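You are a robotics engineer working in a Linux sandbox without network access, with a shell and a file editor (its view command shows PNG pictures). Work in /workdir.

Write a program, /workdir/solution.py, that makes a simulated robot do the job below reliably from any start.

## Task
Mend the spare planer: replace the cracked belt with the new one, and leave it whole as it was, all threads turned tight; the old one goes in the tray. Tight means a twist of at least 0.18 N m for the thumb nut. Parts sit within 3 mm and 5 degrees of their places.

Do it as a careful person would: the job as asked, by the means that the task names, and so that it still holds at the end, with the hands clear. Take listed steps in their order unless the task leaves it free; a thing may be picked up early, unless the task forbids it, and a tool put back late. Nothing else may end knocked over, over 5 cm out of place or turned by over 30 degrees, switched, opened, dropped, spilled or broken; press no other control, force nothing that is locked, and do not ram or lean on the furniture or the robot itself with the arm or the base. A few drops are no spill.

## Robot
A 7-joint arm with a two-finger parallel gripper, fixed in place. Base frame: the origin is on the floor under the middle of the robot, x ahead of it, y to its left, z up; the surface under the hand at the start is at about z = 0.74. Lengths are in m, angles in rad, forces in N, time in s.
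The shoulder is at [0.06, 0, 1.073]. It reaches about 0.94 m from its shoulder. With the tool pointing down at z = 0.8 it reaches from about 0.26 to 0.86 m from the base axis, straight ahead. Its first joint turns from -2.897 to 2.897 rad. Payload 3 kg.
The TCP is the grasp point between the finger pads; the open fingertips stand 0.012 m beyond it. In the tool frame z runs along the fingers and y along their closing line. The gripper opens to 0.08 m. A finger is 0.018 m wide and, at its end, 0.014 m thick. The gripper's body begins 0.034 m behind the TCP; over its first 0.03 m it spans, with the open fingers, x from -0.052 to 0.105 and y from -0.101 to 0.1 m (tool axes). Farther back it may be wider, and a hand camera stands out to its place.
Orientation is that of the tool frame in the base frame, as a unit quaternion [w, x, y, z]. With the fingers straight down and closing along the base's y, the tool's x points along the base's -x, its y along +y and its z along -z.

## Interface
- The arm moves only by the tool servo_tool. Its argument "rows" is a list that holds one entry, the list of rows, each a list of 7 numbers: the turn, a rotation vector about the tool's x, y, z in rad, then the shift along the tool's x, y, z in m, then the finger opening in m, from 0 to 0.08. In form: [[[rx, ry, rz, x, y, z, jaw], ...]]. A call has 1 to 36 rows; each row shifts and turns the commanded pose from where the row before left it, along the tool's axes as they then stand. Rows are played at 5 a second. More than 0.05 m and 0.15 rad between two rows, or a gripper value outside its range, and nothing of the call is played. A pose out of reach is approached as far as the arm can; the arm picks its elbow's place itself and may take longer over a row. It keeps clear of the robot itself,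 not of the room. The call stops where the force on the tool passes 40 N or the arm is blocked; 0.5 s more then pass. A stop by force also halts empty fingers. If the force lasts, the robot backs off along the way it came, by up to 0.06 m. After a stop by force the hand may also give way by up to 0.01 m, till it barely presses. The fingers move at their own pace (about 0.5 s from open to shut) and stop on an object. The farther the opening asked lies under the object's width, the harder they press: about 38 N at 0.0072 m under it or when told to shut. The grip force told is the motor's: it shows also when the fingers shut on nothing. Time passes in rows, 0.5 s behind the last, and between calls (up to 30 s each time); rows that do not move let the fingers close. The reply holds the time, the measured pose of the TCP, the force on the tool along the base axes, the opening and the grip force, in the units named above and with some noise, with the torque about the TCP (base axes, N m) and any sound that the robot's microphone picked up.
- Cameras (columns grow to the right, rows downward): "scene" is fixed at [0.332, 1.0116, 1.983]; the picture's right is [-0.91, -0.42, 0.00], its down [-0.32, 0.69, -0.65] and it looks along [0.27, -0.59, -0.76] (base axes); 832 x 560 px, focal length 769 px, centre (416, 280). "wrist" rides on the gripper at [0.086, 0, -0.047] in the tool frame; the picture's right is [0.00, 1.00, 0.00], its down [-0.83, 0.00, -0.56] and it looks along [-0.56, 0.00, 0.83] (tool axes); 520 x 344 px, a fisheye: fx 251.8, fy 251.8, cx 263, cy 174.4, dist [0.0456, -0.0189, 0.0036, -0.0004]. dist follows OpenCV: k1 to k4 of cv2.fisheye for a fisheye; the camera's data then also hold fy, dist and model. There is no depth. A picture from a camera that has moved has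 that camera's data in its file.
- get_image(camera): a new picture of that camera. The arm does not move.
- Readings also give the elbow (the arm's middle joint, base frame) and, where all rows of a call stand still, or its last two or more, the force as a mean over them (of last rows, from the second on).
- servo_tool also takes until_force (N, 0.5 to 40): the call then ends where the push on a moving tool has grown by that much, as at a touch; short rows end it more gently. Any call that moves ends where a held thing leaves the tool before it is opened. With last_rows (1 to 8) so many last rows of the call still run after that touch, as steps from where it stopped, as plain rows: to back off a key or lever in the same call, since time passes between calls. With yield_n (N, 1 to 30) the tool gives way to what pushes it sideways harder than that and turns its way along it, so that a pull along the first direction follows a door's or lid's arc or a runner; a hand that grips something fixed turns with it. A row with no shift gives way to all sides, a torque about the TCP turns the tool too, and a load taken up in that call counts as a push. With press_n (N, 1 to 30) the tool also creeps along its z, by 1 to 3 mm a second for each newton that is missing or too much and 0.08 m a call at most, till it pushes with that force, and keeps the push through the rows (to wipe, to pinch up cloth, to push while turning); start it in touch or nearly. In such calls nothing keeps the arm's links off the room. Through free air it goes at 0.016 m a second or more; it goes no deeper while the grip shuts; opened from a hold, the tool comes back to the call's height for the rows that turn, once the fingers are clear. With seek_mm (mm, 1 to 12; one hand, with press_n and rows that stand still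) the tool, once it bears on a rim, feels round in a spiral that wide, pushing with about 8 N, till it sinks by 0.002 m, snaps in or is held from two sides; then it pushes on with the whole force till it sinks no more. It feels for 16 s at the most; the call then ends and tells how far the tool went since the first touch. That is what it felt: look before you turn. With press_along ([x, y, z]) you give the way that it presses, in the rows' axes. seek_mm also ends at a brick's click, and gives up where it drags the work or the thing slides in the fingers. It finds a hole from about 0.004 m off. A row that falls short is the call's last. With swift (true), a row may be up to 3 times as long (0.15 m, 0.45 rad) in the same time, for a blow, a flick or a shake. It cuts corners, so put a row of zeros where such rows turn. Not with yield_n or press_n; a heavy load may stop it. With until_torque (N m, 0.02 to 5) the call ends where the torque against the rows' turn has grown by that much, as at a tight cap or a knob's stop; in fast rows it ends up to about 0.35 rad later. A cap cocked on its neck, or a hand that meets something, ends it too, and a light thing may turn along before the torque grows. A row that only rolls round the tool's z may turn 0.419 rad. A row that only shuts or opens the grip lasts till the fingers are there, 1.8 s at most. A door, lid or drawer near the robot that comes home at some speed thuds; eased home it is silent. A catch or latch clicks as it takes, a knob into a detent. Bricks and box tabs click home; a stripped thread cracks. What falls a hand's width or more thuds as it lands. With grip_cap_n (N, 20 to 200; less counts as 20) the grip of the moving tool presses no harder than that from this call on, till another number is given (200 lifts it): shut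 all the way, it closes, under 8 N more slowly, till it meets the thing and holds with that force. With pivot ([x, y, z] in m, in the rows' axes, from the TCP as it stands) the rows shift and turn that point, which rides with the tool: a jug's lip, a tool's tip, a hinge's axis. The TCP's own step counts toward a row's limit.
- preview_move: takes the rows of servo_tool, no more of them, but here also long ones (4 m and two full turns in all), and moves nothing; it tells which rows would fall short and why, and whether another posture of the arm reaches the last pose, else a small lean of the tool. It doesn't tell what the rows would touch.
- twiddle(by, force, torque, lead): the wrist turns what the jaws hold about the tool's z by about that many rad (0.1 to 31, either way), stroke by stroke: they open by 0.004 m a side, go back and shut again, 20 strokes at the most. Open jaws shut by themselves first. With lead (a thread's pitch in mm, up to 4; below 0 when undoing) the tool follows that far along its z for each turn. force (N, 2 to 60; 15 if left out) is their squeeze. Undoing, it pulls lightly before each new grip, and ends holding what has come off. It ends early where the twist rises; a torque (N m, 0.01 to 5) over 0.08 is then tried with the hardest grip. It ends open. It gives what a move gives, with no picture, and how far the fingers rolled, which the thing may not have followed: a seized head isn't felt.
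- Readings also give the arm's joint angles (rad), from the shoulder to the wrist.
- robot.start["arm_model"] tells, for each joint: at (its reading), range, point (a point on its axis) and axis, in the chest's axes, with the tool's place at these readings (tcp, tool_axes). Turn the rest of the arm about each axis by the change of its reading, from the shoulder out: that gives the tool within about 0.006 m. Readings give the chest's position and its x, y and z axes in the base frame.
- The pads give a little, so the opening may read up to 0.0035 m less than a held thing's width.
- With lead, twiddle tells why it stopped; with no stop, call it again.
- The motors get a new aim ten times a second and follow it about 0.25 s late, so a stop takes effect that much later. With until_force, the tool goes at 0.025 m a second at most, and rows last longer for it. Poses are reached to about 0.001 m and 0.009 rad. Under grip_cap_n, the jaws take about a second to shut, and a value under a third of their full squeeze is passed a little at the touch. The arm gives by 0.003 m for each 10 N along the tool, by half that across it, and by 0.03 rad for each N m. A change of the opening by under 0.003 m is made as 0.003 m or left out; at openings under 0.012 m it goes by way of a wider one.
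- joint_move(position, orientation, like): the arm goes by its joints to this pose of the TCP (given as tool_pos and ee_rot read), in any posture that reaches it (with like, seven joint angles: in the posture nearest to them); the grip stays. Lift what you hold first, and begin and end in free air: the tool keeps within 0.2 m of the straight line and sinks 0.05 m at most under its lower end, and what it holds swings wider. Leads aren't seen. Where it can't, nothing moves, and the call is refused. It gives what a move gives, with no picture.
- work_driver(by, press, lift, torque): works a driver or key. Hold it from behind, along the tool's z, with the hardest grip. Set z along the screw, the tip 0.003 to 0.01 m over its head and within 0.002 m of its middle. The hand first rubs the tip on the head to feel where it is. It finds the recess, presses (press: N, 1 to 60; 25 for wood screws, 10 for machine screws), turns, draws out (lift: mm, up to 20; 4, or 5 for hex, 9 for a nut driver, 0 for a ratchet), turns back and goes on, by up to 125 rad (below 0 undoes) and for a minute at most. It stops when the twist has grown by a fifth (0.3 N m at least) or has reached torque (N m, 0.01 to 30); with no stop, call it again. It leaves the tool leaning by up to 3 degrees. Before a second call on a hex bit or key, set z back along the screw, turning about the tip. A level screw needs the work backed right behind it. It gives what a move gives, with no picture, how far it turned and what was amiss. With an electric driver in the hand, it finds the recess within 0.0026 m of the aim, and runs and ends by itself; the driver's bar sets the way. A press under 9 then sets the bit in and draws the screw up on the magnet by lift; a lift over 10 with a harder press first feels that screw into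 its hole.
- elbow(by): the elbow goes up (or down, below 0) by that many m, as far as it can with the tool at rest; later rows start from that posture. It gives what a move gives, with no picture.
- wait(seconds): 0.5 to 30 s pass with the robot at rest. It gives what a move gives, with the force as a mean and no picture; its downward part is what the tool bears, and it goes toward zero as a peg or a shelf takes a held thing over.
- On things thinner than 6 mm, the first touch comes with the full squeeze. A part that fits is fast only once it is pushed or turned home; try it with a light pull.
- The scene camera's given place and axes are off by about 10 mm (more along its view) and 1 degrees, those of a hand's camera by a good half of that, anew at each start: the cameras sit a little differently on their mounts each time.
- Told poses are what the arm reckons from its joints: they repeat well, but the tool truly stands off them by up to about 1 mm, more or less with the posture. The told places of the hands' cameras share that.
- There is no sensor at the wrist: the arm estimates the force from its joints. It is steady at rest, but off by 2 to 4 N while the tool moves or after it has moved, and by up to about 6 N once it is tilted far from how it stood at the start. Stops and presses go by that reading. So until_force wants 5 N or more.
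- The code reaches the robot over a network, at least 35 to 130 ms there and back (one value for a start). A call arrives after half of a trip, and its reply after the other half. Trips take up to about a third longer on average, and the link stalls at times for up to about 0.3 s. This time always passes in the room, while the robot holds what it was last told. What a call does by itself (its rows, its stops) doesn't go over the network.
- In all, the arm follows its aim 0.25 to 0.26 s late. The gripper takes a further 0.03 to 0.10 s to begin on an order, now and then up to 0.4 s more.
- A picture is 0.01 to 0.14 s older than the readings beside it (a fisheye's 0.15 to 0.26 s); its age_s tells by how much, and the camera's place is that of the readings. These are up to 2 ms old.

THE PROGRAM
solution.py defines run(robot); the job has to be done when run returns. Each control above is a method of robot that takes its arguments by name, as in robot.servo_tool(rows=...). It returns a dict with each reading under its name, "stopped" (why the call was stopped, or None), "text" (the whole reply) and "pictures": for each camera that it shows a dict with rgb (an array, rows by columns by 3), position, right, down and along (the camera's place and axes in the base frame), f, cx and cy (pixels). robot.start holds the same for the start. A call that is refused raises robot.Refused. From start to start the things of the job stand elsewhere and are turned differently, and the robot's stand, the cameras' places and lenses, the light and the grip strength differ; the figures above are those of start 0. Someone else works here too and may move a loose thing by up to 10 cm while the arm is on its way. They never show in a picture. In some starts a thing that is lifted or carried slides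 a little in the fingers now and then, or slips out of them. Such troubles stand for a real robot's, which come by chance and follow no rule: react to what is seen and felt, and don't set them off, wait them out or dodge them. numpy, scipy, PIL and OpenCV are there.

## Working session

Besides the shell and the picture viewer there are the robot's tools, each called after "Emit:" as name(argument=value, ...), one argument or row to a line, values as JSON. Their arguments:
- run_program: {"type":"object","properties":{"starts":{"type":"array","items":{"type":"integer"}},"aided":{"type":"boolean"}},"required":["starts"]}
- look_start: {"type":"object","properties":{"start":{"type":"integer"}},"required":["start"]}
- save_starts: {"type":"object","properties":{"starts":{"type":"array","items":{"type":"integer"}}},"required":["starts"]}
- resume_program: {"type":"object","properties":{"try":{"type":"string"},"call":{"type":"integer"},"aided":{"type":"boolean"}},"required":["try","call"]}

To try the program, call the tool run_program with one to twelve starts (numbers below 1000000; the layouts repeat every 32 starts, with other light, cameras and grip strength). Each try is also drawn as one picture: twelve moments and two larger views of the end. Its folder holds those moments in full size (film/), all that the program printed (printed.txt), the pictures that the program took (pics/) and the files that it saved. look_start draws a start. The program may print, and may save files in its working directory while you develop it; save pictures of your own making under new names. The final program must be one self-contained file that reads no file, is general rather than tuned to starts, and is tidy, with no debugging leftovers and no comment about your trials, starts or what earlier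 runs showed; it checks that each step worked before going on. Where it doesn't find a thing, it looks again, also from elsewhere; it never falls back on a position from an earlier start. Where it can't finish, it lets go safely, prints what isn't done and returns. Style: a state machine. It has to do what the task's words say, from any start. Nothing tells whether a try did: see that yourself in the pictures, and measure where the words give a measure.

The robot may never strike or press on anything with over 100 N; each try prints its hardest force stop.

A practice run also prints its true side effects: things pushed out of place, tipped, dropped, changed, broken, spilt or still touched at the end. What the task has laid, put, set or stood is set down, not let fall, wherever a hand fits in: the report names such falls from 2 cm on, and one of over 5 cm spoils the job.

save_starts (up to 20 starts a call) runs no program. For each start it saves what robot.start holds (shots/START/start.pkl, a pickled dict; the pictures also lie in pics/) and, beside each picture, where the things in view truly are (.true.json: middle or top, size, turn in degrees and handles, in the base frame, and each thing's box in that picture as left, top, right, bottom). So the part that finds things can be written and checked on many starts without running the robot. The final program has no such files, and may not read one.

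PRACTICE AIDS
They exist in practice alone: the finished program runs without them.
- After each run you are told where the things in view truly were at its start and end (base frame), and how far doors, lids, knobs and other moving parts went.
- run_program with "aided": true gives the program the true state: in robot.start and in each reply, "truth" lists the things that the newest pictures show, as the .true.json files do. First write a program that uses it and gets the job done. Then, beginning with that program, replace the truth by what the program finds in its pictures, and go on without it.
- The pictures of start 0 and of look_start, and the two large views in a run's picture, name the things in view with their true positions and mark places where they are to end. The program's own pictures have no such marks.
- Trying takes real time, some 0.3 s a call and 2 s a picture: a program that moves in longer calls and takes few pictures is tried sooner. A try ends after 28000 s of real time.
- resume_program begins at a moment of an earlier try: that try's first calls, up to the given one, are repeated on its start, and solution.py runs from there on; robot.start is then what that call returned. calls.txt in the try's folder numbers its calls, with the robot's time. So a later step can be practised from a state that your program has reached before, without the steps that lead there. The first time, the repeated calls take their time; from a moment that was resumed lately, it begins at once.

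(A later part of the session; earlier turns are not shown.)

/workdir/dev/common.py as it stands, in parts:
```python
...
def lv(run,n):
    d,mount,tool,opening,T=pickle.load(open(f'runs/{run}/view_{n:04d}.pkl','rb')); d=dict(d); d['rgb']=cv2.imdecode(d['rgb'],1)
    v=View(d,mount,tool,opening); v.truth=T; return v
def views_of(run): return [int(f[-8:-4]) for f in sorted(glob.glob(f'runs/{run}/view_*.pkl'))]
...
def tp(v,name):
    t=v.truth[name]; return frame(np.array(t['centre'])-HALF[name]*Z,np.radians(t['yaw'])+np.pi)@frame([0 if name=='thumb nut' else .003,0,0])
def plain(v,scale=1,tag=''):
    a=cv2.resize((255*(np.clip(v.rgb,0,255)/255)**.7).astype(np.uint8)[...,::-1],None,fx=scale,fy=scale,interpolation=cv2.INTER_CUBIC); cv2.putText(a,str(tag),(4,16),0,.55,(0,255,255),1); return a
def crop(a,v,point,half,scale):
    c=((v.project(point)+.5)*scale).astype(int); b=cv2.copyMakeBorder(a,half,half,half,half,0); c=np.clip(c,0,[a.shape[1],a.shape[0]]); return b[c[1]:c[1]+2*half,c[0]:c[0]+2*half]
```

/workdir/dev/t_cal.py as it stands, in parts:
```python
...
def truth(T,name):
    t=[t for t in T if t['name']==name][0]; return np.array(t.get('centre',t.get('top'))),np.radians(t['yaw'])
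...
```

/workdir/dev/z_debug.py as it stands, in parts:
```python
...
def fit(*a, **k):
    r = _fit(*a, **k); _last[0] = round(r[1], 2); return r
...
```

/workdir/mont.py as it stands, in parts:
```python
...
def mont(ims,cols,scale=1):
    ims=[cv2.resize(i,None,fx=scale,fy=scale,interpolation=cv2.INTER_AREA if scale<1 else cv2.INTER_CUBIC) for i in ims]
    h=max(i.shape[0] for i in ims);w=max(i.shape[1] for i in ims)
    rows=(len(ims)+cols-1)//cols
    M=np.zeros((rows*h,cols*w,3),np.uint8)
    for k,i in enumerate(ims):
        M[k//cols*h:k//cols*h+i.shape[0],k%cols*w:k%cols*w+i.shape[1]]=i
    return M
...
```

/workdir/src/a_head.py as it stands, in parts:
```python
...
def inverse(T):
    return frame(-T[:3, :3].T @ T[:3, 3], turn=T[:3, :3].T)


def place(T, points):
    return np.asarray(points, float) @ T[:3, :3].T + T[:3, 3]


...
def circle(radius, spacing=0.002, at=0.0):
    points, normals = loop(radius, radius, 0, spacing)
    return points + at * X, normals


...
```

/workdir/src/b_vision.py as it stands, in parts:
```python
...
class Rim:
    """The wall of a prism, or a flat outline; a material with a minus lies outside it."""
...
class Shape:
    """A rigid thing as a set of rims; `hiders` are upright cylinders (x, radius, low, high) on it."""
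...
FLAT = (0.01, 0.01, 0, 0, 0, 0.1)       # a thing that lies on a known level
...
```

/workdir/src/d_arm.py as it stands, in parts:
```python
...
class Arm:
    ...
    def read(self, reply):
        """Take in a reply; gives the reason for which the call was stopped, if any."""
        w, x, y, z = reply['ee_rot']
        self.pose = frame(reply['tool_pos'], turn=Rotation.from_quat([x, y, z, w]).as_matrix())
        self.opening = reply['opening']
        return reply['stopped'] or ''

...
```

```bash
cd /workdir && sed -n 330,600p src/f_job.py && cat dev/z_debug.py dev/common.py lg.sh sv.py
```

```text
        for x in (-0.145, -0.165, -0.19):
            for y in np.arange(-0.25, 0.26, 0.04):
                for yaw in np.radians(range(0, 360, 30)):
                    target = self.cradle @ frame([x, y, 0], yaw)
                    points = place(target, part.points)
                    if ground(blocks, points, 0.035).max() > TABLE_Z:
                        continue
                    around = place(target, 1.3 * part.points * [1, 1, 0])[None]
                    bare = self.table_view.read(self.table_view.map('table'), self.table_view.project(around)).mean()
                    askew = 0.0 if part is self.nut else abs(np.sin(yaw))
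                    targets.append((5 * np.linalg.norm([x, y] - wish) + 3 * (1 - bare) + 0.5 * askew, target))
        if not targets:
            raise Trouble('there is no free place on the table')
        self.lay_down(part, sorted(targets, key=lambda target: target[0])[:120], (0, -12, 12))

    def in_tray(self, points):
        """How far the points keep inside the tray's walls."""
        inside = place(inverse(self.tray), points)[:, :2]
        return (np.array(TRAY_SIZE[:2]) / 2 - 0.003 - np.abs(inside)).min()

    def scrap(self, part):
        """Lay the held part in the tray."""
        points = np.vstack([part.points, finger_points(inverse(part.grip), part.opening)])
        targets = []
        for x in np.arange(-0.03, 0.031, 0.01):
            for y in np.arange(-0.03, 0.031, 0.01):
                for yaw in np.radians(range(0, 360, 15)):
                    target = lifted(self.tray, TRAY_FLOOR_Z) @ frame([x, y, 0], yaw)
                    gap = self.in_tray(place(target, points))
                    if gap > 0.006:
                        targets.append((0.012 / gap, target))
        self.lay_down(part, targets, (0, 5, 10, 15))

    def put_on(self, part, fall):
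        """Bring the held part down onto the drive from `fall` over its seat; gives the height that is left."""
        def goal():
            turn = yaw_of(self.cradle) - yaw_of(self.drive @ inverse(part.grip) @ DOWN) if part is self.nut else 0.0
            return self.seat(part) @ frame(yaw=turn) @ inverse(part.grip)

        self.travel(shifted(goal(), (fall + 0.02) * Z))
        self.inspect(part)
        if not self.is_held_well(part):
            raise Trouble(f'the {part.name} has moved in the fingers')
        tool = goal()
        self.arm.move(shifted(tool, fall * Z), 0.005)
        left = self.arm.feel_down(shifted(tool, -0.0005 * Z), 6, 0.002)
        for radius in (3, 5):
            if left > (0.0085 if part is self.nut and radius > 3 else 0.002):
                self.arm.feel_round(radius)
                left = self.arm.pose[2, 3] - tool[2, 3]
        return left

    def is_held_well(self, part):
        """Whether the part lies so in the hand that it can be put on the drive."""
        tool = inverse(part.grip)
        x, y, z = tool[:3, 3]
        if part is self.new_belt:
            placed = abs(x - PINCH_AT) < 0.0025 and 0.0125 < z < 0.019
        else:
            placed = abs(x if part is self.cover else np.hypot(x, y)) < (0.012 if part is self.cover else 0.004) \
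                and 0.013 < z < 0.022
        return placed and tilt_of(tool @ DOWN) < np.radians(4)


# ------------------------------------------------------------------------------ the job

class State(Enum):
    SURVEY = 'find the planer, the tray and the new belt'
    UNSCREW_NUT = 'take off the thumb nut'
    PARK_NUT = 'lay the thumb nut aside'
    LIFT_COVER = 'take off the belt cover'
    PARK_COVER = 'lay the belt cover aside'
    PULL_OLD_BELT = 'take off the cracked belt'
    SCRAP_OLD_BELT = 'lay the cracked belt in the tray'
    TAKE_NEW_BELT = 'take the new belt'
    FIT_NEW_BELT = 'put the new belt on the pulleys'
    TAKE_COVER = 'take the belt cover'
    FIT_COVER = 'put the belt cover back'
    TAKE_NUT = 'take the thumb nut'
    START_NUT = 'put the thumb nut on its stud'
    TIGHTEN_NUT = 'turn the thumb nut tight'
    DONE = 'done'


# Where the job goes on after trouble in a state that begins with a part in the hand.
FALL_BACK = {State.PARK_NUT: State.UNSCREW_NUT, State.PARK_COVER: State.LIFT_COVER,
             State.SCRAP_OLD_BELT: State.PULL_OLD_BELT, State.FIT_NEW_BELT: State.TAKE_NEW_BELT,
             State.FIT_COVER: State.TAKE_COVER, State.START_NUT: State.TAKE_NUT, State.TIGHTEN_NUT: State.TAKE_NUT}
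MOST_VISITS = 7
TIGHT = 0.35            # N m asked of the wrist, whose reading is rough


class Job(Bench):
    """The state machine.  Each state has a method of its name that gives the next state."""

    def run(self):
        state, visits = State.SURVEY, Counter()
        while state is not State.DONE and visits[state] < MOST_VISITS:
            visits[state] += 1
            try:
                state = getattr(self, state.name.lower())()
            except (Trouble, self.robot.Refused) as trouble:
                print(f'Trouble in "{state.value}": {trouble}')
                self.free_hand(isinstance(trouble, Slipped))
                state = FALL_BACK.get(state, state)
        self.withdraw()
        steps = list(State)
        undone = [step.value for step in steps[steps.index(state):-1]]
        print('Not done: ' + '; '.join(undone) if undone else 'The planer has its new belt.')

    def free_hand(self, slipped):
        """After trouble: get clear, and lay down what is still held."""
        for _ in range(3):
            try:
                if slipped and self.held is not None:
                    self.held.pose, self.held.lost = self.arm.pose @ self.held.grip, True
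                    self.held = None
                self.arm.rise(0.04)
                if self.held is not None:
                    self.park(self.held)
                return
            except (Trouble, self.robot.Refused) as trouble:
                slipped = isinstance(trouble, Slipped)

    def withdraw(self):
        """End with an empty hand, well over the work."""
        try:
            if self.held is not None:
                self.arm.feel_down(lifted(self.arm.aim, TABLE_Z), 6)
                self.let_go()
            self.arm.move(drawn_in(lifted(self.arm.aim, max(self.arm.aim[2, 3], PLATE_Z + 0.2))))
        except (Trouble, self.robot.Refused) as trouble:
            print(f'Trouble in getting clear: {trouble}')

    def is_aside(self, part):
        """Whether a part that has been off the drive lies on the table, out of the way."""
        if part.lost:
            self.locate(part)
        return not part.fitted and part.pose[2, 3] < TABLE_Z + 0.002

    def survey(self):
        self.drive = None
        self.find_planer()
        self.calibrate_camera()
        self.find_card(self.look_at(place(self.cradle, [0.0, 0.3, 0]), 0.28))
        self.locate(self.new_belt)
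        self.table_view = self.look_at(place(self.cradle, [-0.17, 0.0, 0]), 0.3)
        self.find_tray()
        return State.UNSCREW_NUT

    def unscrew_nut(self):
        if self.is_aside(self.nut):
            return State.LIFT_COVER
        if not self.nut.fitted:
            self.take(self.nut)
            return State.PARK_NUT
        hold = self.come_over(self.nut)
        self.go_round(self.nut, hold)
        for _ in range(6):
            stop, _ = self.arm.twiddle(by=-31, force=20, torque=0.8, lead=-1)
            if 'come off' in stop:
                self.shut_on(self.nut, hold)
                self.arm.rise(0.02, 0.004)
                return State.PARK_NUT
        raise Trouble('the thumb nut does not come off')

    def park_nut(self):
        self.park(self.nut)
        return State.LIFT_COVER if self.is_aside(self.nut) else State.UNSCREW_NUT

    def lift_cover(self):
        if self.is_aside(self.cover):
            return State.PULL_OLD_BELT
        self.take(self.cover)
        return State.PARK_COVER

    def park_cover(self):
        self.park(self.cover)
        return State.PULL_OLD_BELT if self.is_aside(self.cover) else State.LIFT_COVER

    def is_scrapped(self):
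        part = self.old_belt
        if part.lost:
            self.locate(part)
        return not part.fitted and self.in_tray(place(part.pose, part.points)) > -0.003

    def pull_old_belt(self):
        if self.is_scrapped():
            return State.TAKE_NEW_BELT
        self.take(self.old_belt)
        return State.SCRAP_OLD_BELT

    def scrap_old_belt(self):
        self.find_tray()
        self.scrap(self.old_belt)
        return State.TAKE_NEW_BELT if self.is_scrapped() else State.PULL_OLD_BELT

    def take_for_fitting(self, part):
        """Take a part; if only an awkward hold reaches it, lay it in the open and take it anew."""
        for _ in range(3):
            self.take(part)
            if self.is_held_well(part):
                return
            self.park(part)
        raise Trouble(f'the {part.name} cannot be held well')

    def take_new_belt(self):
        self.take_for_fitting(self.new_belt)
        return State.FIT_NEW_BELT

    def fit_new_belt(self):
        if self.put_on(self.new_belt, 0.02) > 0.007:
            raise Trouble('the new belt does not go over the pulleys')
        self.let_go()
        return State.TAKE_COVER if self.is_seated(self.new_belt) else State.TAKE_NEW_BELT

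    def take_cover(self):
        self.take_for_fitting(self.cover)
        return State.FIT_COVER

    def fit_cover(self):
        if self.put_on(self.cover, 0.028) > 0.006:
            raise Trouble('the belt cover does not go over the drive')
        self.let_go()
        return State.TAKE_NUT if self.is_seated(self.cover) else State.TAKE_COVER

    def take_nut(self):
        self.take_for_fitting(self.nut)
        return State.START_NUT

    def start_nut(self):
        if self.put_on(self.nut, 0.018) > 0.0085:
            raise Trouble('the thumb nut does not find its stud')
        self.held, self.arm.least_opening, self.nut.fitted = None, None, True
        return State.TIGHTEN_NUT

    def tighten_nut(self):
        lowest = PLATE_Z + NUT_SEAT + 0.0145
        tight = 0
        for _ in range(8):
            if self.arm.pose[2, 3] < lowest:
                self.arm.move(lifted(self.arm.aim, lowest + 0.001))
            stop, rolled = self.arm.twiddle(by=3 if tight else 31, force=30, torque=TIGHT, lead=1)
            tight = tight + 1 if 'torque asked' in stop else 0
            if tight == 2:
                break
        self.arm.grip(self.nut.opening)
        self.arm.rise(HOVER)
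        if not self.is_seated(self.nut) or tight < 2:
            raise Trouble('the thumb nut is not tight')
        return State.DONE


def run(robot):
    Job(robot).run()


# ======== dev only
import pickle, time, traceback
np.set_printoptions(legacy='1.25', suppress=True, linewidth=250)
_log = None
def log(*a):
    global _log
    if _log is None: _log = open('log.txt', 'w')
    print(*a, file=_log, flush=True)
def _f(T): return f"[{T[0,3]*1e3:.1f} {T[1,3]*1e3:.1f} {T[2,3]*1e3:.1f} yaw {np.degrees(yaw_of(T)):.1f} tilt {np.degrees(tilt_of(T)):.1f}]" if T is not None else None
def _t(T):
    p = posture(T); return f"[{p[0]*1e3:.1f} {p[1]*1e3:.1f} {p[2]*1e3:.1f} yaw {np.degrees(p[3]):.1f} lean {np.degrees(p[4:]).round(1)}]"
class Spy:
    def __init__(s, r): s.r = r; s.start = r.start; s.Refused = r.Refused; s.n = 0; s.truth = {}
    def __getattr__(s, name):
        def call(**k):
            rep = getattr(s.r, name)(**k); s.n += 1
            if 'truth' in rep:
                s.truth = {t['name']: t for t in rep['truth']}
            if name == 'get_image':
                log(f'  #{s.n} pic', [(n, t['centre'], t.get('yaw'), t.get('tilt')) for n, t in s.truth.items() if n in ('belt', 'cracked belt', 'belt cover', 'thumb nut')] or '')
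            elif name == 'preview_move':
                if 'short' in rep['text']: log(f'  #{s.n} preview', rep['text'][:200])
            else:
                extra = [l[:170] for l in rep['text'].split('\n') if not l.startswith(('elbow', 'chest', 'time_s', 'tool_pos', 'ee_rot', 'force', 'mean f', 'ft_t', 'opening', 'finger_f', 'joint'))]
                opt = {a: b for a, b in k.items() if a != 'rows'}
                if name != 'wait' or extra: log(f"  #{s.n} {name[:5]} {len(k['rows'][0]) if 'rows' in k else ''} {opt or ''} t={rep['time_s']} p={rep['tool_pos']} F={rep['force']} w={rep['opening']}", *extra)
            return rep
        return call
def _wrap(cls, name, show):
    old = getattr(cls, name)
    def new(self, *a, **k):
        try: r = old(self, *a, **k)
        except Trouble as e:
            log(f'! {name}: {e}'); raise
        log(f'> {name}', show(self, r, *a)); return r
    setattr(cls, name, new)
_fit = fit
_last = [0]
def fit(*a, **k):
    r = _fit(*a, **k); _last[0] = round(r[1], 2); return r
_wrap(Bench, 'find_planer', lambda s, r: _f(s.drive))
_wrap(Bench, 'calibrate_camera', lambda s, r: (_f(s.drive), (untwist(s.arm.mount) * [1e3, 1e3, 1e3, 57.3, 57.3, 57.3]).round(1)))
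_wrap(Bench, 'find_card', lambda s, r, v: _f(s.card))
_wrap(Bench, 'find_tray', lambda s, r: _f(s.tray))
_wrap(Bench, 'review_drive', lambda s, r, v: (_f(s.drive), _last[0]))
_wrap(Bench, 'locate', lambda s, r, p: (p.name, _f(p.pose)))
_wrap(Bench, 'review', lambda s, r, p: (p.name, _f(p.pose), _last[0]))
_wrap(Bench, 'inspect', lambda s, r, p: (p.name, 'tool on part', _t(inverse(p.grip)), 'part', _f(s.arm.pose @ p.grip), round(support([r], p.shape, r.tool @ p.grip, 'lens' if p is s.nut else 'clear'), 2)))
_wrap(Bench, 'is_seated', lambda s, r, p: (p.name, r, _f(p.pose), _f(s.seat(p))))
_wrap(Bench, 'choose', lambda s, r, *a: (_t(r[0]), round(stretch(r[0]), 3), getattr(r[1], 'cost', '')))
_wrap(Bench, 'put_on', lambda s, r, p, f: (p.name, round(r * 1e3, 1)))
def _state(name):
    old = getattr(Job, name)
    def new(self):
        log(f'=== {name} (call {self.robot.n}, cpu {time.process_time():.0f})')
        pickle.dump(self.snapshot(), open(f'state_{self.robot.n:04d}_{name}.pkl', 'wb'))
        return old(self)
    setattr(Job, name, new)
def _snap(s):
    return dict(drive=s.drive, tray=s.tray, card=s.card, mount=s.arm.mount, parts=[(p.pose, p.lost, p.fitted, p.grip) for p in s.parts], held=None if s.held is None else s.parts.index(s.held), jaw=s.arm.jaw)
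Job.snapshot = _snap
for _s in list(State)[:-1]: _state(_s.name.lower())
_look = Arm.look
def _keep(self):
    self.settle(self.robot.wait(seconds=0.5))
    picture = self.robot.get_image(camera='wrist')['pictures']['wrist']
    d = dict(picture); d['rgb'] = cv2.imencode('.png', np.asarray(picture['rgb'], np.uint8))[1]
    pickle.dump((d, self.mount, self.pose, self.opening, self.robot.truth), open(f'view_{self.robot.n:04d}.pkl', 'wb'))
    return View(picture, self.mount, self.pose, self.opening)
Arm.look = _keep
def run(robot):
    try: Job(Spy(robot)).run()
    except Exception:
        log(traceback.format_exc()); raise
import pickle,glob,sys,time,json
exec(''.join(open(f).read() for f in sorted(glob.glob('src/*.py'))))
sys.path.insert(0,'.'); from mont import mont
np.set_printoptions(legacy='1.25',suppress=True,linewidth=200)
src=open('dev/t_cal.py').read(); exec(src[src.index('def ld('):src.index('if __name__')])
def err(T,c,yaw,off=0.0):
    return ((place(T,[off,0,0])-c)[:2]*1e3).round(1).tolist(),round(np.degrees(wrap(yaw_of(T)-yaw)),1)
def lv(run,n):
    d,mount,tool,opening,T=pickle.load(open(f'runs/{run}/view_{n:04d}.pkl','rb')); d=dict(d); d['rgb']=cv2.imdecode(d['rgb'],1)
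    v=View(d,mount,tool,opening); v.truth=T; return v
def views_of(run): return [int(f[-8:-4]) for f in sorted(glob.glob(f'runs/{run}/view_*.pkl'))]
HALF={'belt':.006,'cracked belt':.006,'belt cover':.0125,'thumb nut':.0075}
def tp(v,name):
    t=v.truth[name]; return frame(np.array(t['centre'])-HALF[name]*Z,np.radians(t['yaw'])+np.pi)@frame([0 if name=='thumb nut' else .003,0,0])
def plain(v,scale=1,tag=''):
    a=cv2.resize((255*(np.clip(v.rgb,0,255)/255)**.7).astype(np.uint8)[...,::-1],None,fx=scale,fy=scale,interpolation=cv2.INTER_CUBIC); cv2.putText(a,str(tag),(4,16),0,.55,(0,255,255),1); return a
def crop(a,v,point,half,scale):
    c=((v.project(point)+.5)*scale).astype(int); b=cv2.copyMakeBorder(a,half,half,half,half,0); c=np.clip(c,0,[a.shape[1],a.shape[0]]); return b[c[1]:c[1]+2*half,c[0]:c[0]+2*half]
#!/bin/bash
# lg.sh run : high-level log
grep -E '^(=|>|!|Trace|  File|[A-Za-z]*Error)|stopped|preview|sound|heard' runs/$1/log.txt | cut -c1-${2:-200}
# sv.py run cols scale n... : montage of logged views
exec(open('dev/common.py').read())
run=sys.argv[1]; al=views_of(run); ns=[]
for a in sys.argv[4:]:
    if '-' in a: lo,hi=map(int,a.split('-')); ns+=[n for n in al if lo<=n<=hi]
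    else: ns.append(int(a))
cv2.imwrite('v/a.png',mont([plain(lv(run,n),float(sys.argv[3]),n) for n in ns],int(sys.argv[2])))
```

```bash
cd /workdir && ls runs && ./lg.sh 014_start0 170 | head -150
```

```text
002_start1
004_start0
005_start0
006_start0
007_start0
008_start0
009_start0
009_start12
009_start2
009_start21
009_start28
009_start29
009_start31
009_start9
010_start0
011_start0
012_start0
013_start0
014_start0
014_start28
=== survey (call 0, cpu 0)
> find_planer [691.1 33.5 896.0 yaw 103.4 tilt 0.0]
> calibrate_camera ('[693.6 33.0 896.0 yaw 104.1 tilt 0.0]', array([-0.2, -1.2, 11.4,  0.6,  0. , -0.5]))
> find_card [852.7 452.5 740.0 yaw -5.6 tilt 0.0]
> locate ('new belt', '[708.7 335.8 740.0 yaw -37.8 tilt 0.0]')
> find_tray [724.6 -259.2 740.0 yaw 2.0 tilt 0.0]
=== unscrew_nut (call 42, cpu 3)
> choose ('[693.6 33.0 936.0 yaw -15.9 lean [ 0. -0.]]', 0.551, 0.0)
> review_drive ('[693.7 33.0 896.0 yaw 104.1 tilt 0.0]', 0.61)
> review ('thumb nut', '[693.7 33.0 921.0 yaw 104.1 tilt 0.0]', 0.61)
  #51 twidd  {'by': -31, 'force': 20, 'torque': 0.8, 'lead': -1} t=238.4 p=[0.6931, 0.0328, 0.9462] F=[-0.3, 0.9, -1.1] w=0.0237 fingers rolled: -6.283 strokes: 3 stopped
=== park_nut (call 53, cpu 3)
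> choose ('[528.8 22.8 755.0 yaw -29.9 lean [ 0. -0.]]', 0.397, '')
> inspect ('thumb nut', 'tool on part', '[6.2 10.7 18.9 yaw 240.0 lean [ 0. -0.]]', 'part', '[539.8 16.8 786.3 yaw 90.3 tilt 0.2]', 0.75)
> choose ('[518.0 29.0 758.9 yaw -29.9 lean [0. 0.]]', 0.386, '')
> locate ('thumb nut', '[518.6 29.4 740.0 yaw 0.0 tilt 0.0]')
> review ('thumb nut', '[518.6 29.4 740.0 yaw 0.0 tilt 0.0]', 0.22)
=== lift_cover (call 69, cpu 3)
> choose ('[694.5 30.1 912.5 yaw -75.9 lean [ 0. -0.]]', 0.549, 0.0)
> review_drive ('[693.5 33.3 896.0 yaw 104.3 tilt 0.0]', 0.77)
> review ('belt cover', '[693.5 33.3 896.0 yaw 104.3 tilt 0.0]', 0.77)
=== park_cover (call 78, cpu 3)
> choose ('[532.2 -97.6 756.5 yaw 0.3 lean [ 0. -0.]]', 0.409, '')
> inspect ('belt cover', 'tool on part', '[-1.9 0.0 16.4 yaw 181.5 lean [-0.   0.2]]', 'part', '[530.9 -97.4 789.8 yaw 178.6 tilt 0.4]', 0.73)
> choose ('[531.1 -97.6 756.4 yaw 1.8 lean [ 0.  -0.2]]', 0.408, '')
> review ('belt cover', '[530.0 -97.2 740.0 yaw -178.3 tilt 0.0]', 0.76)
=== pull_old_belt (call 90, cpu 3)
> choose ('[674.7 47.0 915.5 yaw 100.1 lean [ 0. -0.]]', 0.531, 0.0)
> review_drive ('[694.4 33.4 896.0 yaw 104.1 tilt 0.0]', 0.71)
> review ('cracked belt', '[694.4 33.4 901.0 yaw 104.1 tilt 0.0]', 0.71)
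=== scrap_old_belt (call 99, cpu 3)
> find_tray [721.7 -259.6 740.0 yaw 1.7 tilt 0.0]
> choose ('[734.9 -265.5 758.5 yaw -32.5 lean [ 0. -0.]]', 0.646, '')
> inspect ('cracked belt', 'tool on part', '[18.7 14.7 14.9 yaw 356.6 lean [-0.  -0.6]]', 'part', '[711.5 -269.2 794.1 yaw -29.1 tilt 0.6]', 0.65)
> choose ('[735.5 -265.8 758.9 yaw -31.6 lean [-0.3 -0.5]]', 0.645, '')
> review ('cracked belt', '[713.2 -269.8 744.0 yaw -27.5 tilt 0.0]', 0.58)
=== take_new_belt (call 114, cpu 4)
> choose ('[713.8 313.1 754.5 yaw -33.5 lean [ 0. -0.]]', 0.647, 0.0)
> review ('new belt', '[708.4 335.3 740.0 yaw -37.9 tilt 0.0]', 0.96)
=== fit_new_belt (call 123, cpu 4)
> inspect ('new belt', 'tool on part', '[17.7 -14.8 15.5 yaw 3.4 lean [ 0.1 -1.2]]', 'part', '[694.9 33.1 939.9 yaw 105.2 tilt 1.1]', 0.88)
  #128 servo 11 {'until_force': 6} t=348.3 p=[0.7045, 0.0546, 0.926] F=[-0.7, 0.1, 0.3] w=0.0019 stopped in row 9: the force on the tool changed by as much as was asked; 
  #129 servo 5 {'press_n': 6, 'seek_mm': 3} t=356.6 p=[0.7037, 0.0541, 0.9162] F=[0.1, 0.7, 0.2] w=0.0019 the tool went since the first touch: [-0.0007, -0.0005, -0.0013]
> put_on ('new belt', -0.3)
> review_drive ('[693.9 33.1 896.0 yaw 103.9 tilt 0.0]', 0.79)
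> is_seated ('new belt', True, '[694.2 33.4 901.9 yaw 103.6 tilt 0.7]', '[693.9 33.1 901.0 yaw 103.9 tilt 0.0]')
=== take_cover (call 140, cpu 4)
> choose ('[533.0 -97.1 756.5 yaw 1.7 lean [ 0. -0.]]', 0.41, 0.0)
> review ('belt cover', '[529.9 -97.3 740.0 yaw -178.4 tilt 0.0]', 0.74)
=== fit_cover (call 149, cpu 4)
> inspect ('belt cover', 'tool on part', '[-4.6 -0.0 17.1 yaw -178.8 lean [0.  0.2]]', 'part', '[693.4 34.8 943.3 yaw 103.0 tilt 0.2]', 0.77)
  #154 servo 15 {'until_force': 6} t=400.9 p=[0.6952, 0.0284, 0.9166] F=[-0.2, 0.4, 1.0] w=0.048 stopped in row 15: the force on the tool changed by as much as was asked;
  #155 servo 5 {'press_n': 6, 'seek_mm': 3} t=410.7 p=[0.6948, 0.0281, 0.9129] F=[-0.2, 0.2, -0.6] w=0.048 the tool went since the first touch: [-0.0002, -0.0003, -0.0038
> put_on ('belt cover', -0.2)
> is_seated ('belt cover', False, '[697.8 33.7 900.0 yaw 105.0 tilt 1.0]', '[693.9 33.1 896.0 yaw 103.9 tilt 0.0]')
=== take_cover (call 166, cpu 4)
> choose ('[698.3 30.7 916.5 yaw 105.0 lean [ 0.4 -0.9]]', 0.55, 0.0)
> review ('belt cover', '[697.8 33.9 900.0 yaw 105.1 tilt 1.0]', 0.76)
=== fit_cover (call 175, cpu 5)
> inspect ('belt cover', 'tool on part', '[-3.0 0.0 16.0 yaw 359.2 lean [ 0.  -0.2]]', 'part', '[694.2 33.1 943.9 yaw 104.5 tilt 0.4]', 0.88)
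  #180 servo 15 {'until_force': 6} t=442.7 p=[0.6956, 0.031, 0.9162] F=[0.0, 0.0, 1.3] w=0.048 stopped in row 15: the force on the tool changed by as much as was asked; t
  #181 servo 5 {'press_n': 6, 'seek_mm': 3} t=451.4 p=[0.6949, 0.0302, 0.9118] F=[-2.5, -1.7, -0.1] w=0.048 the tool went since the first touch: [-0.0007, -0.0008, -0.004
> put_on ('belt cover', -0.2)
> review_drive ('[694.9 33.0 896.0 yaw 103.2 tilt 0.0]', 0.7)
> is_seated ('belt cover', True, '[694.8 33.0 896.0 yaw 103.2 tilt 0.1]', '[694.9 33.0 896.0 yaw 103.2 tilt 0.0]')
=== take_nut (call 192, cpu 5)
> choose ('[518.6 29.4 755.0 yaw 30.0 lean [ 0. -0.]]', 0.388, 0.0)
> review ('thumb nut', '[520.6 30.7 740.0 yaw -0.0 tilt 0.0]', 0.51)
=== start_nut (call 201, cpu 5)
> inspect ('thumb nut', 'tool on part', '[-7.4 -4.3 20.2 yaw 30.0 lean [-0. -0.]]', 'part', '[703.5 32.7 953.5 yaw -30.8 tilt 0.1]', 0.67)
! put_on: the thumb nut has moved in the fingers
> choose ('[521.1 25.4 760.2 yaw -0.8 lean [-0. -0.]]', 0.389, '')
> inspect ('thumb nut', 'tool on part', '[-7.2 -4.2 20.1 yaw 30.0 lean [-0. -0.]]', 'part', '[529.8 26.0 790.1 yaw -30.8 tilt 0.1]', 0.75)
> choose ('[521.4 25.4 760.1 yaw -0.8 lean [-0. -0.]]', 0.389, '')
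> locate ('thumb nut', '[517.9 27.5 740.0 yaw 0.0 tilt 0.0]')
> review ('thumb nut', '[517.9 27.5 740.0 yaw 0.0 tilt 0.0]', 0.72)
=== take_nut (call 220, cpu 5)
> choose ('[517.9 27.5 755.0 yaw 0.0 lean [ 0. -0.]]', 0.387, 0.0)
> review ('thumb nut', '[520.6 26.9 740.0 yaw -0.0 tilt 0.0]', 0.52)
=== start_nut (call 229, cpu 5)
> inspect ('thumb nut', 'tool on part', '[-10.7 0.0 20.4 yaw 360.0 lean [-0.  0.]]', 'part', '[705.7 32.0 953.1 yaw -0.9 tilt 0.3]', 0.69)
! put_on: the thumb nut has moved in the fingers
> choose ('[519.1 25.5 760.4 yaw -0.8 lean [-0.  0.]]', 0.386, '')
> inspect ('thumb nut', 'tool on part', '[-10.1 -0.0 20.1 yaw 0.0 lean [-0.  0.]]', 'part', '[529.4 25.9 790.2 yaw -0.9 tilt 0.2]', 0.7)
> choose ('[519.7 25.5 760.1 yaw -0.8 lean [0. 0.]]', 0.387, '')
> review ('thumb nut', '[520.2 26.3 740.0 yaw -0.9 tilt 0.0]', 0.48)
=== take_nut (call 245, cpu 6)
> choose ('[520.2 26.3 755.0 yaw -0.9 lean [ 0. -0.]]', 0.389, 0.0)
> review ('thumb nut', '[520.6 26.4 740.0 yaw -1.0 tilt 0.0]', 0.48)
=== start_nut (call 254, cpu 6)
> inspect ('thumb nut', 'tool on part', '[-9.5 0.0 19.2 yaw 360.0 lean [-0.  0.]]', 'part', '[704.4 33.7 954.6 yaw -0.6 tilt 0.2]', 0.67)
! put_on: the thumb nut has moved in the fingers
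> choose ('[520.2 25.4 759.2 yaw -0.8 lean [-0.  0.]]', 0.388, '')
> inspect ('thumb nut', 'tool on part', '[-9.4 0.0 19.2 yaw 360.0 lean [0. 0.]]', 'part', '[529.0 26.0 790.3 yaw -0.5 tilt 0.4]', 0.75)
> choose ('[520.4 25.4 759.2 yaw -0.8 lean [0. 0.]]', 0.388, '')
> locate ('thumb nut', '[517.6 26.9 740.0 yaw -0.0 tilt 0.0]')
> review ('thumb nut', '[517.6 26.9 740.0 yaw -0.0 tilt 0.0]', 0.75)
=== take_nut (call 273, cpu 6)
> choose ('[517.6 26.9 755.0 yaw -0.0 lean [ 0. -0.]]', 0.387, 0.0)
> review ('thumb nut', '[519.9 26.5 740.0 yaw -0.0 tilt 0.0]', 0.54)
=== start_nut (call 282, cpu 6)
> inspect ('thumb nut', 'tool on part', '[-9.8 0.0 20.2 yaw 360.0 lean [-0.  0.]]', 'part', '[704.6 32.8 953.7 yaw -0.6 tilt 0.2]', 0.63)
! put_on: the thumb nut has moved in the fingers
> choose ('[519.9 25.5 760.2 yaw -0.8 lean [-0.  0.]]', 0.387, '')
> inspect ('thumb nut', 'tool on part', '[-9.3 0.0 20.0 yaw 360.0 lean [0. 0.]]', 'part', '[529.1 26.0 790.5 yaw -0.6 tilt 0.4]', 0.75)
> choose ('[520.4 25.4 760.0 yaw -0.8 lean [0. 0.]]', 0.388, '')
> locate ('thumb nut', '[517.8 27.2 740.0 yaw 0.0 tilt 0.0]')
> review ('thumb nut', '[517.8 27.2 740.0 yaw 0.0 tilt 0.0]', 0.72)
=== take_nut (call 301, cpu 6)
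> choose ('[517.8 27.2 755.0 yaw 0.0 lean [ 0. -0.]]', 0.387, 0.0)
> review ('thumb nut', '[520.5 27.0 740.0 yaw -0.0 tilt 0.0]', 0.58)
=== start_nut (call 310, cpu 6)
> inspect ('thumb nut', 'tool on part', '[-9.8 0.0 19.9 yaw 360.0 lean [ 0. -0.]]', 'part', '[705.3 32.0 952.8 yaw -0.7 tilt 0.1]', 0.67)
! put_on: the thumb nut has moved in the fingers
> choose ('[519.9 25.5 759.9 yaw -0.8 lean [ 0. -0.]]', 0.387, '')
> inspect ('thumb nut', 'tool on part', '[-9.3 -0.0 19.8 yaw 0.0 lean [ 0. -0.]]', 'part', '[529.4 26.9 790.6 yaw -0.7 tilt 0.1]', 0.72)
> choose ('[520.4 25.4 759.8 yaw -0.8 lean [ 0. -0.]]', 0.388, '')
> review ('thumb nut', '[520.1 26.3 740.0 yaw -0.7 tilt 0.0]', 0.43)
=== take_nut (call 326, cpu 7)
> choose ('[520.1 26.3 755.0 yaw -0.7 lean [ 0. -0.]]', 0.389, 0.0)
> review ('thumb nut', '[520.2 26.4 740.0 yaw -0.7 tilt 0.0]', 0.59)
=== start_nut (call 335, cpu 7)
> inspect ('thumb nut', 'tool on part', '[-9.1 -0.0 20.2 yaw 0.0 lean [-0.  0.]]', 'part', '[703.9 32.8 953.2 yaw -0.8 tilt 0.1]', 0.7)
! put_on: the thumb nut has moved in the fingers
> choose ('[520.7 25.4 760.2 yaw -0.8 lean [-0.  0.]]', 0.388, '')
> inspect ('thumb nut', 'tool on part', '[-8.6 0.0 20.0 yaw 360.0 lean [-0.  0.]]', 'part', '[529.7 25.2 789.8 yaw -0.8 tilt 0.1]', 0.65)
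> choose ('[521.1 25.4 760.0 yaw -0.8 lean [-0.  0.]]', 0.389, '')
> review ('thumb nut', '[521.2 25.7 740.0 yaw -0.8 tilt 0.0]', 0.41)
=== take_nut (call 351, cpu 7)
> choose ('[521.2 25.7 755.0 yaw -0.8 lean [ 0. -0.]]', 0.39, 0.0)
> review ('thumb nut', '[521.5 25.5 740.0 yaw -0.8 tilt 0.0]', 0.47)
=== start_nut (call 360, cpu 7)
> inspect ('thumb nut', 'tool on part', '[-8.5 -0.0 19.8 yaw 0.0 lean [-0.  0.]]', 'part', '[702.6 33.5 953.9 yaw -1.0 tilt 0.1]', 0.71)
! put_on: the thumb nut has moved in the fingers
> choose ('[521.2 25.4 759.8 yaw -0.8 lean [-0.  0.]]', 0.389, '')
> inspect ('thumb nut', 'tool on part', '[-8.0 -0.0 19.9 yaw -0.0 lean [-0.  0.]]', 'part', '[528.8 24.3 790.0 yaw -0.5 tilt 0.4]', 0.7)
> choose ('[521.7 25.4 759.9 yaw -0.8 lean [-0.  0.]]', 0.389, '')
> review ('thumb nut', '[520.3 26.1 740.0 yaw -0.6 tilt 0.0]', 0.53)
```

```bash
cd /workdir && ls shots/0 && cat shots/0/*wrist*.true.json 2>/dev/null | head -80; ls shots/0/pics; cat dev/t_cal.py | head -20
```

```text
pics
start.pkl
000_scene.json
000_scene.png
000_scene.true.json
000_wrist.json
000_wrist.png
000_wrist.true.json
import pickle,glob,sys,time
exec(open('src/a_head.py').read()+open('src/b_vision.py').read())
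sys.path.insert(0,'.'); from mont import mont
def ld(f,mount=None,cam='wrist'):
    d=pickle.load(open(f,'rb')); q=d['ee_rot']
    tool=frame(d['tool_pos'],turn=Rotation.from_quat([*q[1:],q[0]]).as_matrix())
    return View(d['pictures'][cam],mount,tool,d['opening'])
def truth(T,name):
    t=[t for t in T if t['name']==name][0]; return np.array(t.get('centre',t.get('top'))),np.radians(t['yaw'])
def draw(view,shape,pose,scale=2,mask='clear',bg=None):
    a=cv2.resize((255*(view.rgb/255)**.7).astype(np.uint8)[...,::-1] if bg is None else np.dstack([(view.map(bg)*255).astype(np.uint8)]*3),None,fx=scale,fy=scale,interpolation=cv2.INTER_CUBIC)
    m=match_edges(view,shape,pose,2.5,mask); r=misfit(view,view.camera,pose,m); px=view.project(place(pose,m[:,:3]))
    for p,e,w in zip(px,r,m[:,7]):
        cv2.circle(a,tuple((((p+.5)*scale-.5)*16).astype(int).tolist()),16,(0,255,0) if abs(e)<1.2 and w>.5 else (0,0,255),-1,cv2.LINE_AA,4)
    cs,_=cv2.findContours(cv2.resize(view.map('clear'),None,fx=scale,fy=scale).astype(np.uint8),cv2.RETR_LIST,cv2.CHAIN_APPROX_SIMPLE); cv2.drawContours(a,cs,-1,(255,0,255),1)
    return a
if __name__=='__main__':
  ims=[]
  for s in (0,2,9,12,21,28,29,31):
    t0=time.time()
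```

```bash
cd /workdir && cat > dev/t_nut.py <<'EOF'
exec(open('dev/common.py').read())
ims=[]
for run in ('014_start0',):
    for n in views_of(run):
        v=lv(run,n)
        if 'thumb nut' in v.truth and 50<n<260:
            T=tp(v,'thumb nut')
            d=np.linalg.norm(v.eye-T[:3,3])
            if d<0.2:
                print(n,v.truth['thumb nut'],round(d,3), (place(inverse(v.tool),T[:3,3])*1e3).round(1))
                a=plain(v,4,n)
                ims.append(crop(a,v,T[:3,3]+.008*Z,200,4).copy()); cv2.putText(ims[-1],str(n),(4,16),0,.55,(0,255,255),1)
cv2.imwrite('v/a.png',mont(ims[:12],4))
EOF
python3 dev/t_nut.py
```

```text
58 {'name': 'thumb nut', 'centre': [0.529, 0.023, 0.799], 'size': [0.026, 0.026, 0.015], 'yaw': 83.0, 'tilt': 1, 'foot_top_z': [0.791, 0.806]} 0.095 [ 0.1  0.1 13.7]
66 {'name': 'thumb nut', 'centre': [0.518, 0.029, 0.747], 'size': [0.026, 0.026, 0.015], 'yaw': 82.0, 'tilt': 0, 'foot_top_z': [0.74, 0.755]} 0.141 [-0.2  0.5 78.4]
82 {'name': 'thumb nut', 'centre': [0.518, 0.029, 0.747], 'size': [0.026, 0.026, 0.015], 'yaw': 82.0, 'tilt': 0, 'foot_top_z': [0.74, 0.755]} 0.176 [ 14.7 126.8  65.9]
90 {'name': 'thumb nut', 'centre': [0.518, 0.029, 0.747], 'size': [0.026, 0.026, 0.015], 'yaw': 82.0, 'tilt': 0, 'foot_top_z': [0.74, 0.755]} 0.184 [  9.8 127.   76.4]
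144 {'name': 'thumb nut', 'centre': [0.518, 0.029, 0.747], 'size': [0.026, 0.026, 0.015], 'yaw': 82.0, 'tilt': 0, 'foot_top_z': [0.74, 0.755]} 0.183 [ 12.1 126.2  77.1]
196 {'name': 'thumb nut', 'centre': [0.518, 0.029, 0.747], 'size': [0.026, 0.026, 0.015], 'yaw': 82.0, 'tilt': 0, 'foot_top_z': [0.74, 0.755]} 0.139 [ 0.4 -0.2 76. ]
204 {'name': 'thumb nut', 'centre': [0.691, 0.033, 0.966], 'size': [0.026, 0.026, 0.015], 'yaw': 52.0, 'tilt': 0, 'foot_top_z': [0.958, 0.973]} 0.092 [ 3.9  0.1 15.2]
209 {'name': 'thumb nut', 'centre': [0.517, 0.027, 0.802], 'size': [0.026, 0.026, 0.015], 'yaw': 52.0, 'tilt': 0, 'foot_top_z': [0.795, 0.81]} 0.092 [ 4.4  0.8 15.7]
217 {'name': 'thumb nut', 'centre': [0.518, 0.027, 0.747], 'size': [0.026, 0.026, 0.015], 'yaw': 52.0, 'tilt': 0, 'foot_top_z': [0.74, 0.755]} 0.14 [ 3.1  0.6 79.7]
224 {'name': 'thumb nut', 'centre': [0.518, 0.027, 0.747], 'size': [0.026, 0.026, 0.015], 'yaw': 52.0, 'tilt': 0, 'foot_top_z': [0.74, 0.755]} 0.138 [-0.2 -0.6 75. ]
232 {'name': 'thumb nut', 'centre': [0.693, 0.033, 0.966], 'size': [0.026, 0.026, 0.015], 'yaw': 51.0, 'tilt': 1, 'foot_top_z': [0.958, 0.973]} 0.094 [ 2.1  0.7 15. ]
237 {'name': 'thumb nut', 'centre': [0.517, 0.026, 0.803], 'size': [0.026, 0.026, 0.015], 'yaw': 51.0, 'tilt': 1, 'foot_top_z': [0.795, 0.81]} 0.094 [ 2.4 -0.1 14.7]
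245 {'name': 'thumb nut', 'centre': [0.517, 0.026, 0.747], 'size': [0.026, 0.026, 0.015], 'yaw': 51.0, 'tilt': 0, 'foot_top_z': [0.74, 0.755]} 0.14 [ 2.5  0.9 79.3]
249 {'name': 'thumb nut', 'centre': [0.517, 0.026, 0.747], 'size': [0.026, 0.026, 0.015], 'yaw': 51.0, 'tilt': 0, 'foot_top_z': [0.74, 0.755]} 0.136 [ 3.6 -0.8 75.3]
257 {'name': 'thumb nut', 'centre': [0.692, 0.034, 0.967], 'size': [0.026, 0.026, 0.015], 'yaw': 52.0, 'tilt': 0, 'foot_top_z': [0.959, 0.974]} 0.093 [ 2.9  0.2 14.3]
```

View /workdir/v/a.png

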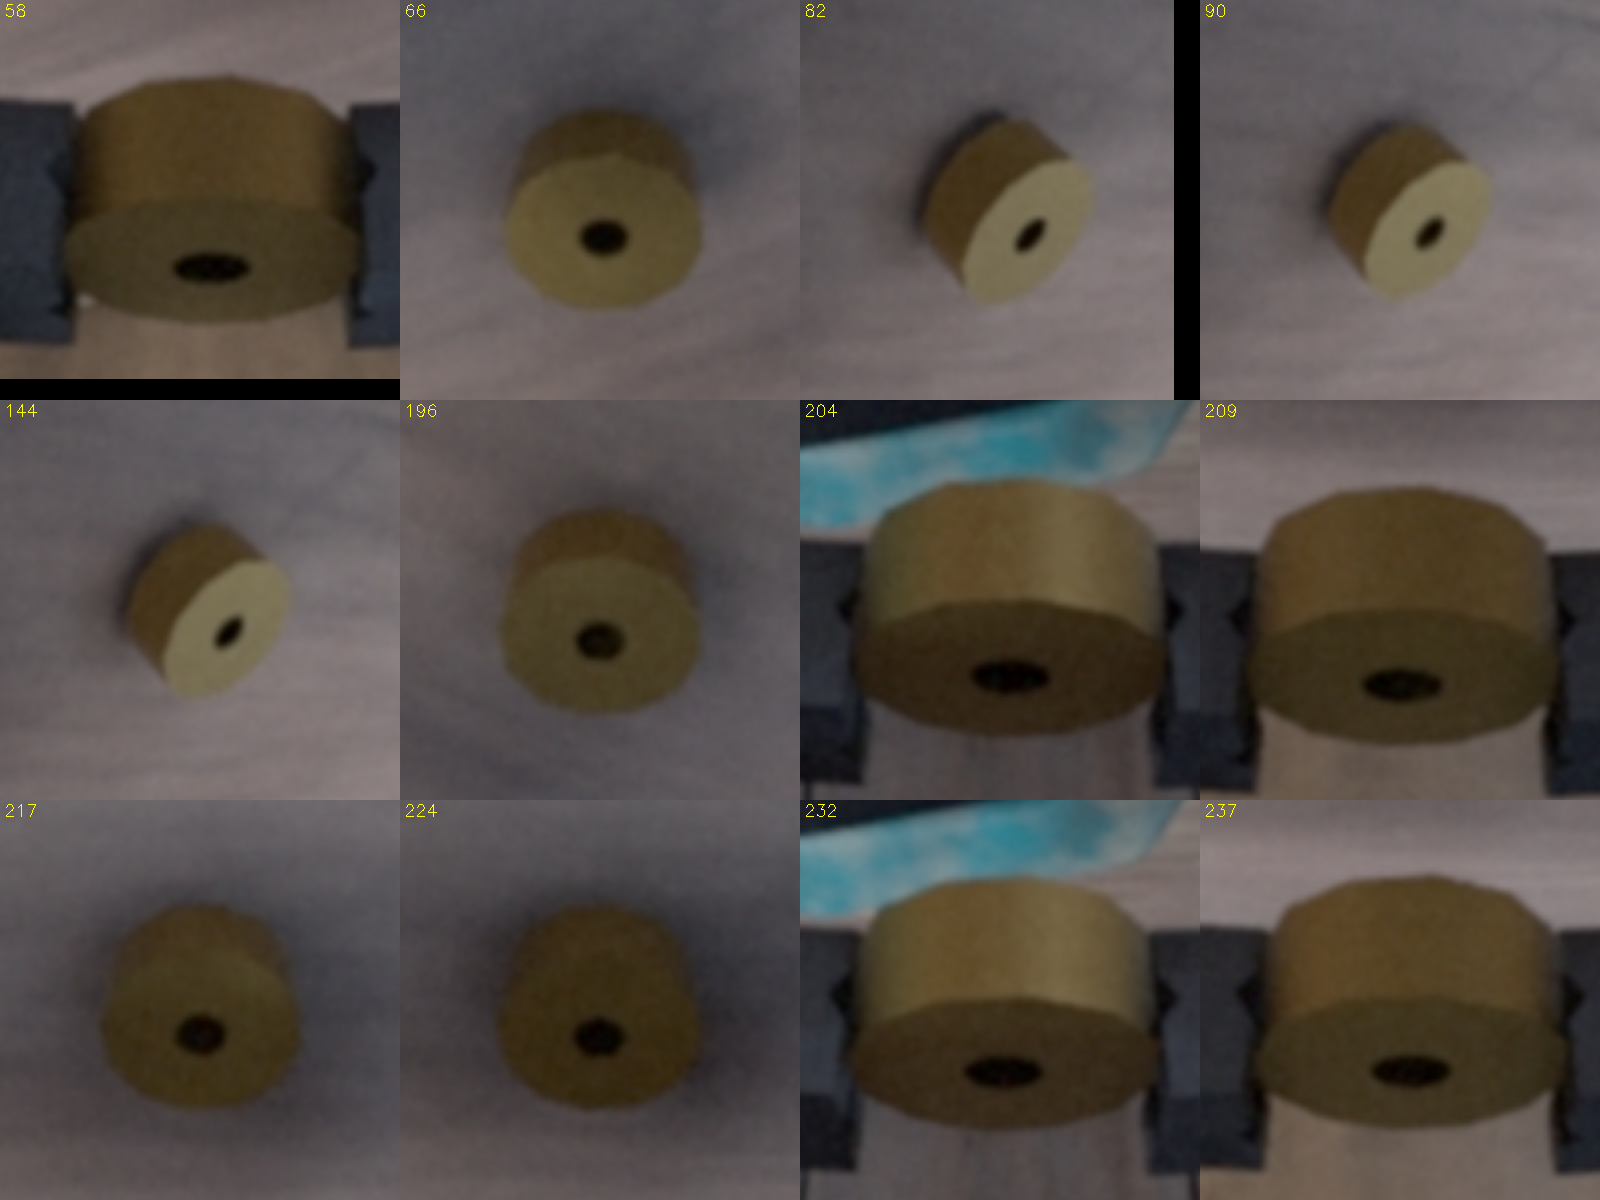

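```bash
cd /workdir && cat > dev/t_nut2.py <<'EOF'
exec(open('dev/common.py').read())
run='014_start0'
vs=[(n,lv(run,n)) for n in views_of(run) if n>50]
vs=[(n,v) for n,v in vs if 'thumb nut' in v.truth and np.linalg.norm(v.eye-tp(v,'thumb nut')[:3,3])<.15]
print(len(vs))
for r in (.0126,.0129):
  for low in (.003,.004,.005,.006):
    for hole in (.003,):
        S=Shape(Rim(circle(r,.0015),low,.015,'brass'),Rim(circle(hole,.0008),.015,.015,'dark'))
        E=[];H=[];sup=[]
        for n,v in vs:
            T=tp(v,'thumb nut'); hand=np.linalg.norm(v.eye-T[:3,3])<.1
            if hand: p,b=fit([v],S,T,(0.01, 0, 0.01, 0, 0, 0),(10,6,4,3,2,2),'lens',v.tool)
            else: p,b=fit([v],S,T,FLAT,(10,6,4,3,2,2))
            (H if hand else E).append(np.r_[v.tool[:3,:3].T@(p[:3,3]-T[:3,3])*1e3,b])
        print(r,low,hole,'table',np.mean(E,0).round(2),np.std(E,0).round(2),'hand',np.mean(H,0).round(2),np.std(H,0).round(2))
EOF
python3 dev/t_nut2.py
```

```text
30
0.0126 0.003 0.003 table [-1.35  0.35 -0.    0.94] [0.35 0.24 0.   0.02] hand [-3.66 -0.    1.28  0.77] [0.88 0.   0.57 0.16]
0.0126 0.004 0.003 table [-1.17  0.33 -0.    0.93] [0.35 0.25 0.   0.03] hand [-0.53 -0.   -0.1   0.77] [0.82 0.   0.4  0.18]
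0.0126 0.005 0.003 table [-1.22  0.34 -0.    0.8 ] [0.36 0.25 0.   0.03] hand [ 2.96 -0.   -1.63  0.72] [0.95 0.   0.45 0.17]
0.0126 0.006 0.003 table [-1.29  0.34 -0.    0.75] [0.36 0.26 0.   0.02] hand [ 5.5  -0.   -2.65  0.62] [1.05 0.   0.42 0.1 ]
0.0129 0.003 0.003 table [-1.31  0.39 -0.    0.92] [0.36 0.24 0.   0.02] hand [-4.76 -0.    1.84  0.78] [0.86 0.   0.52 0.16]
0.0129 0.004 0.003 table [-1.16  0.37 -0.    0.93] [0.36 0.24 0.   0.02] hand [-1.17 -0.    0.25  0.76] [1.04 0.   0.52 0.16]
0.0129 0.005 0.003 table [-1.01  0.36 -0.    0.9 ] [0.36 0.24 0.   0.02] hand [ 1.76 -0.   -1.    0.71] [0.96 0.   0.42 0.15]
0.0129 0.006 0.003 table [-1.08  0.38 -0.    0.77] [0.37 0.24 0.   0.03] hand [ 4.36 -0.   -2.03  0.58] [1.03 0.   0.44 0.07]
```

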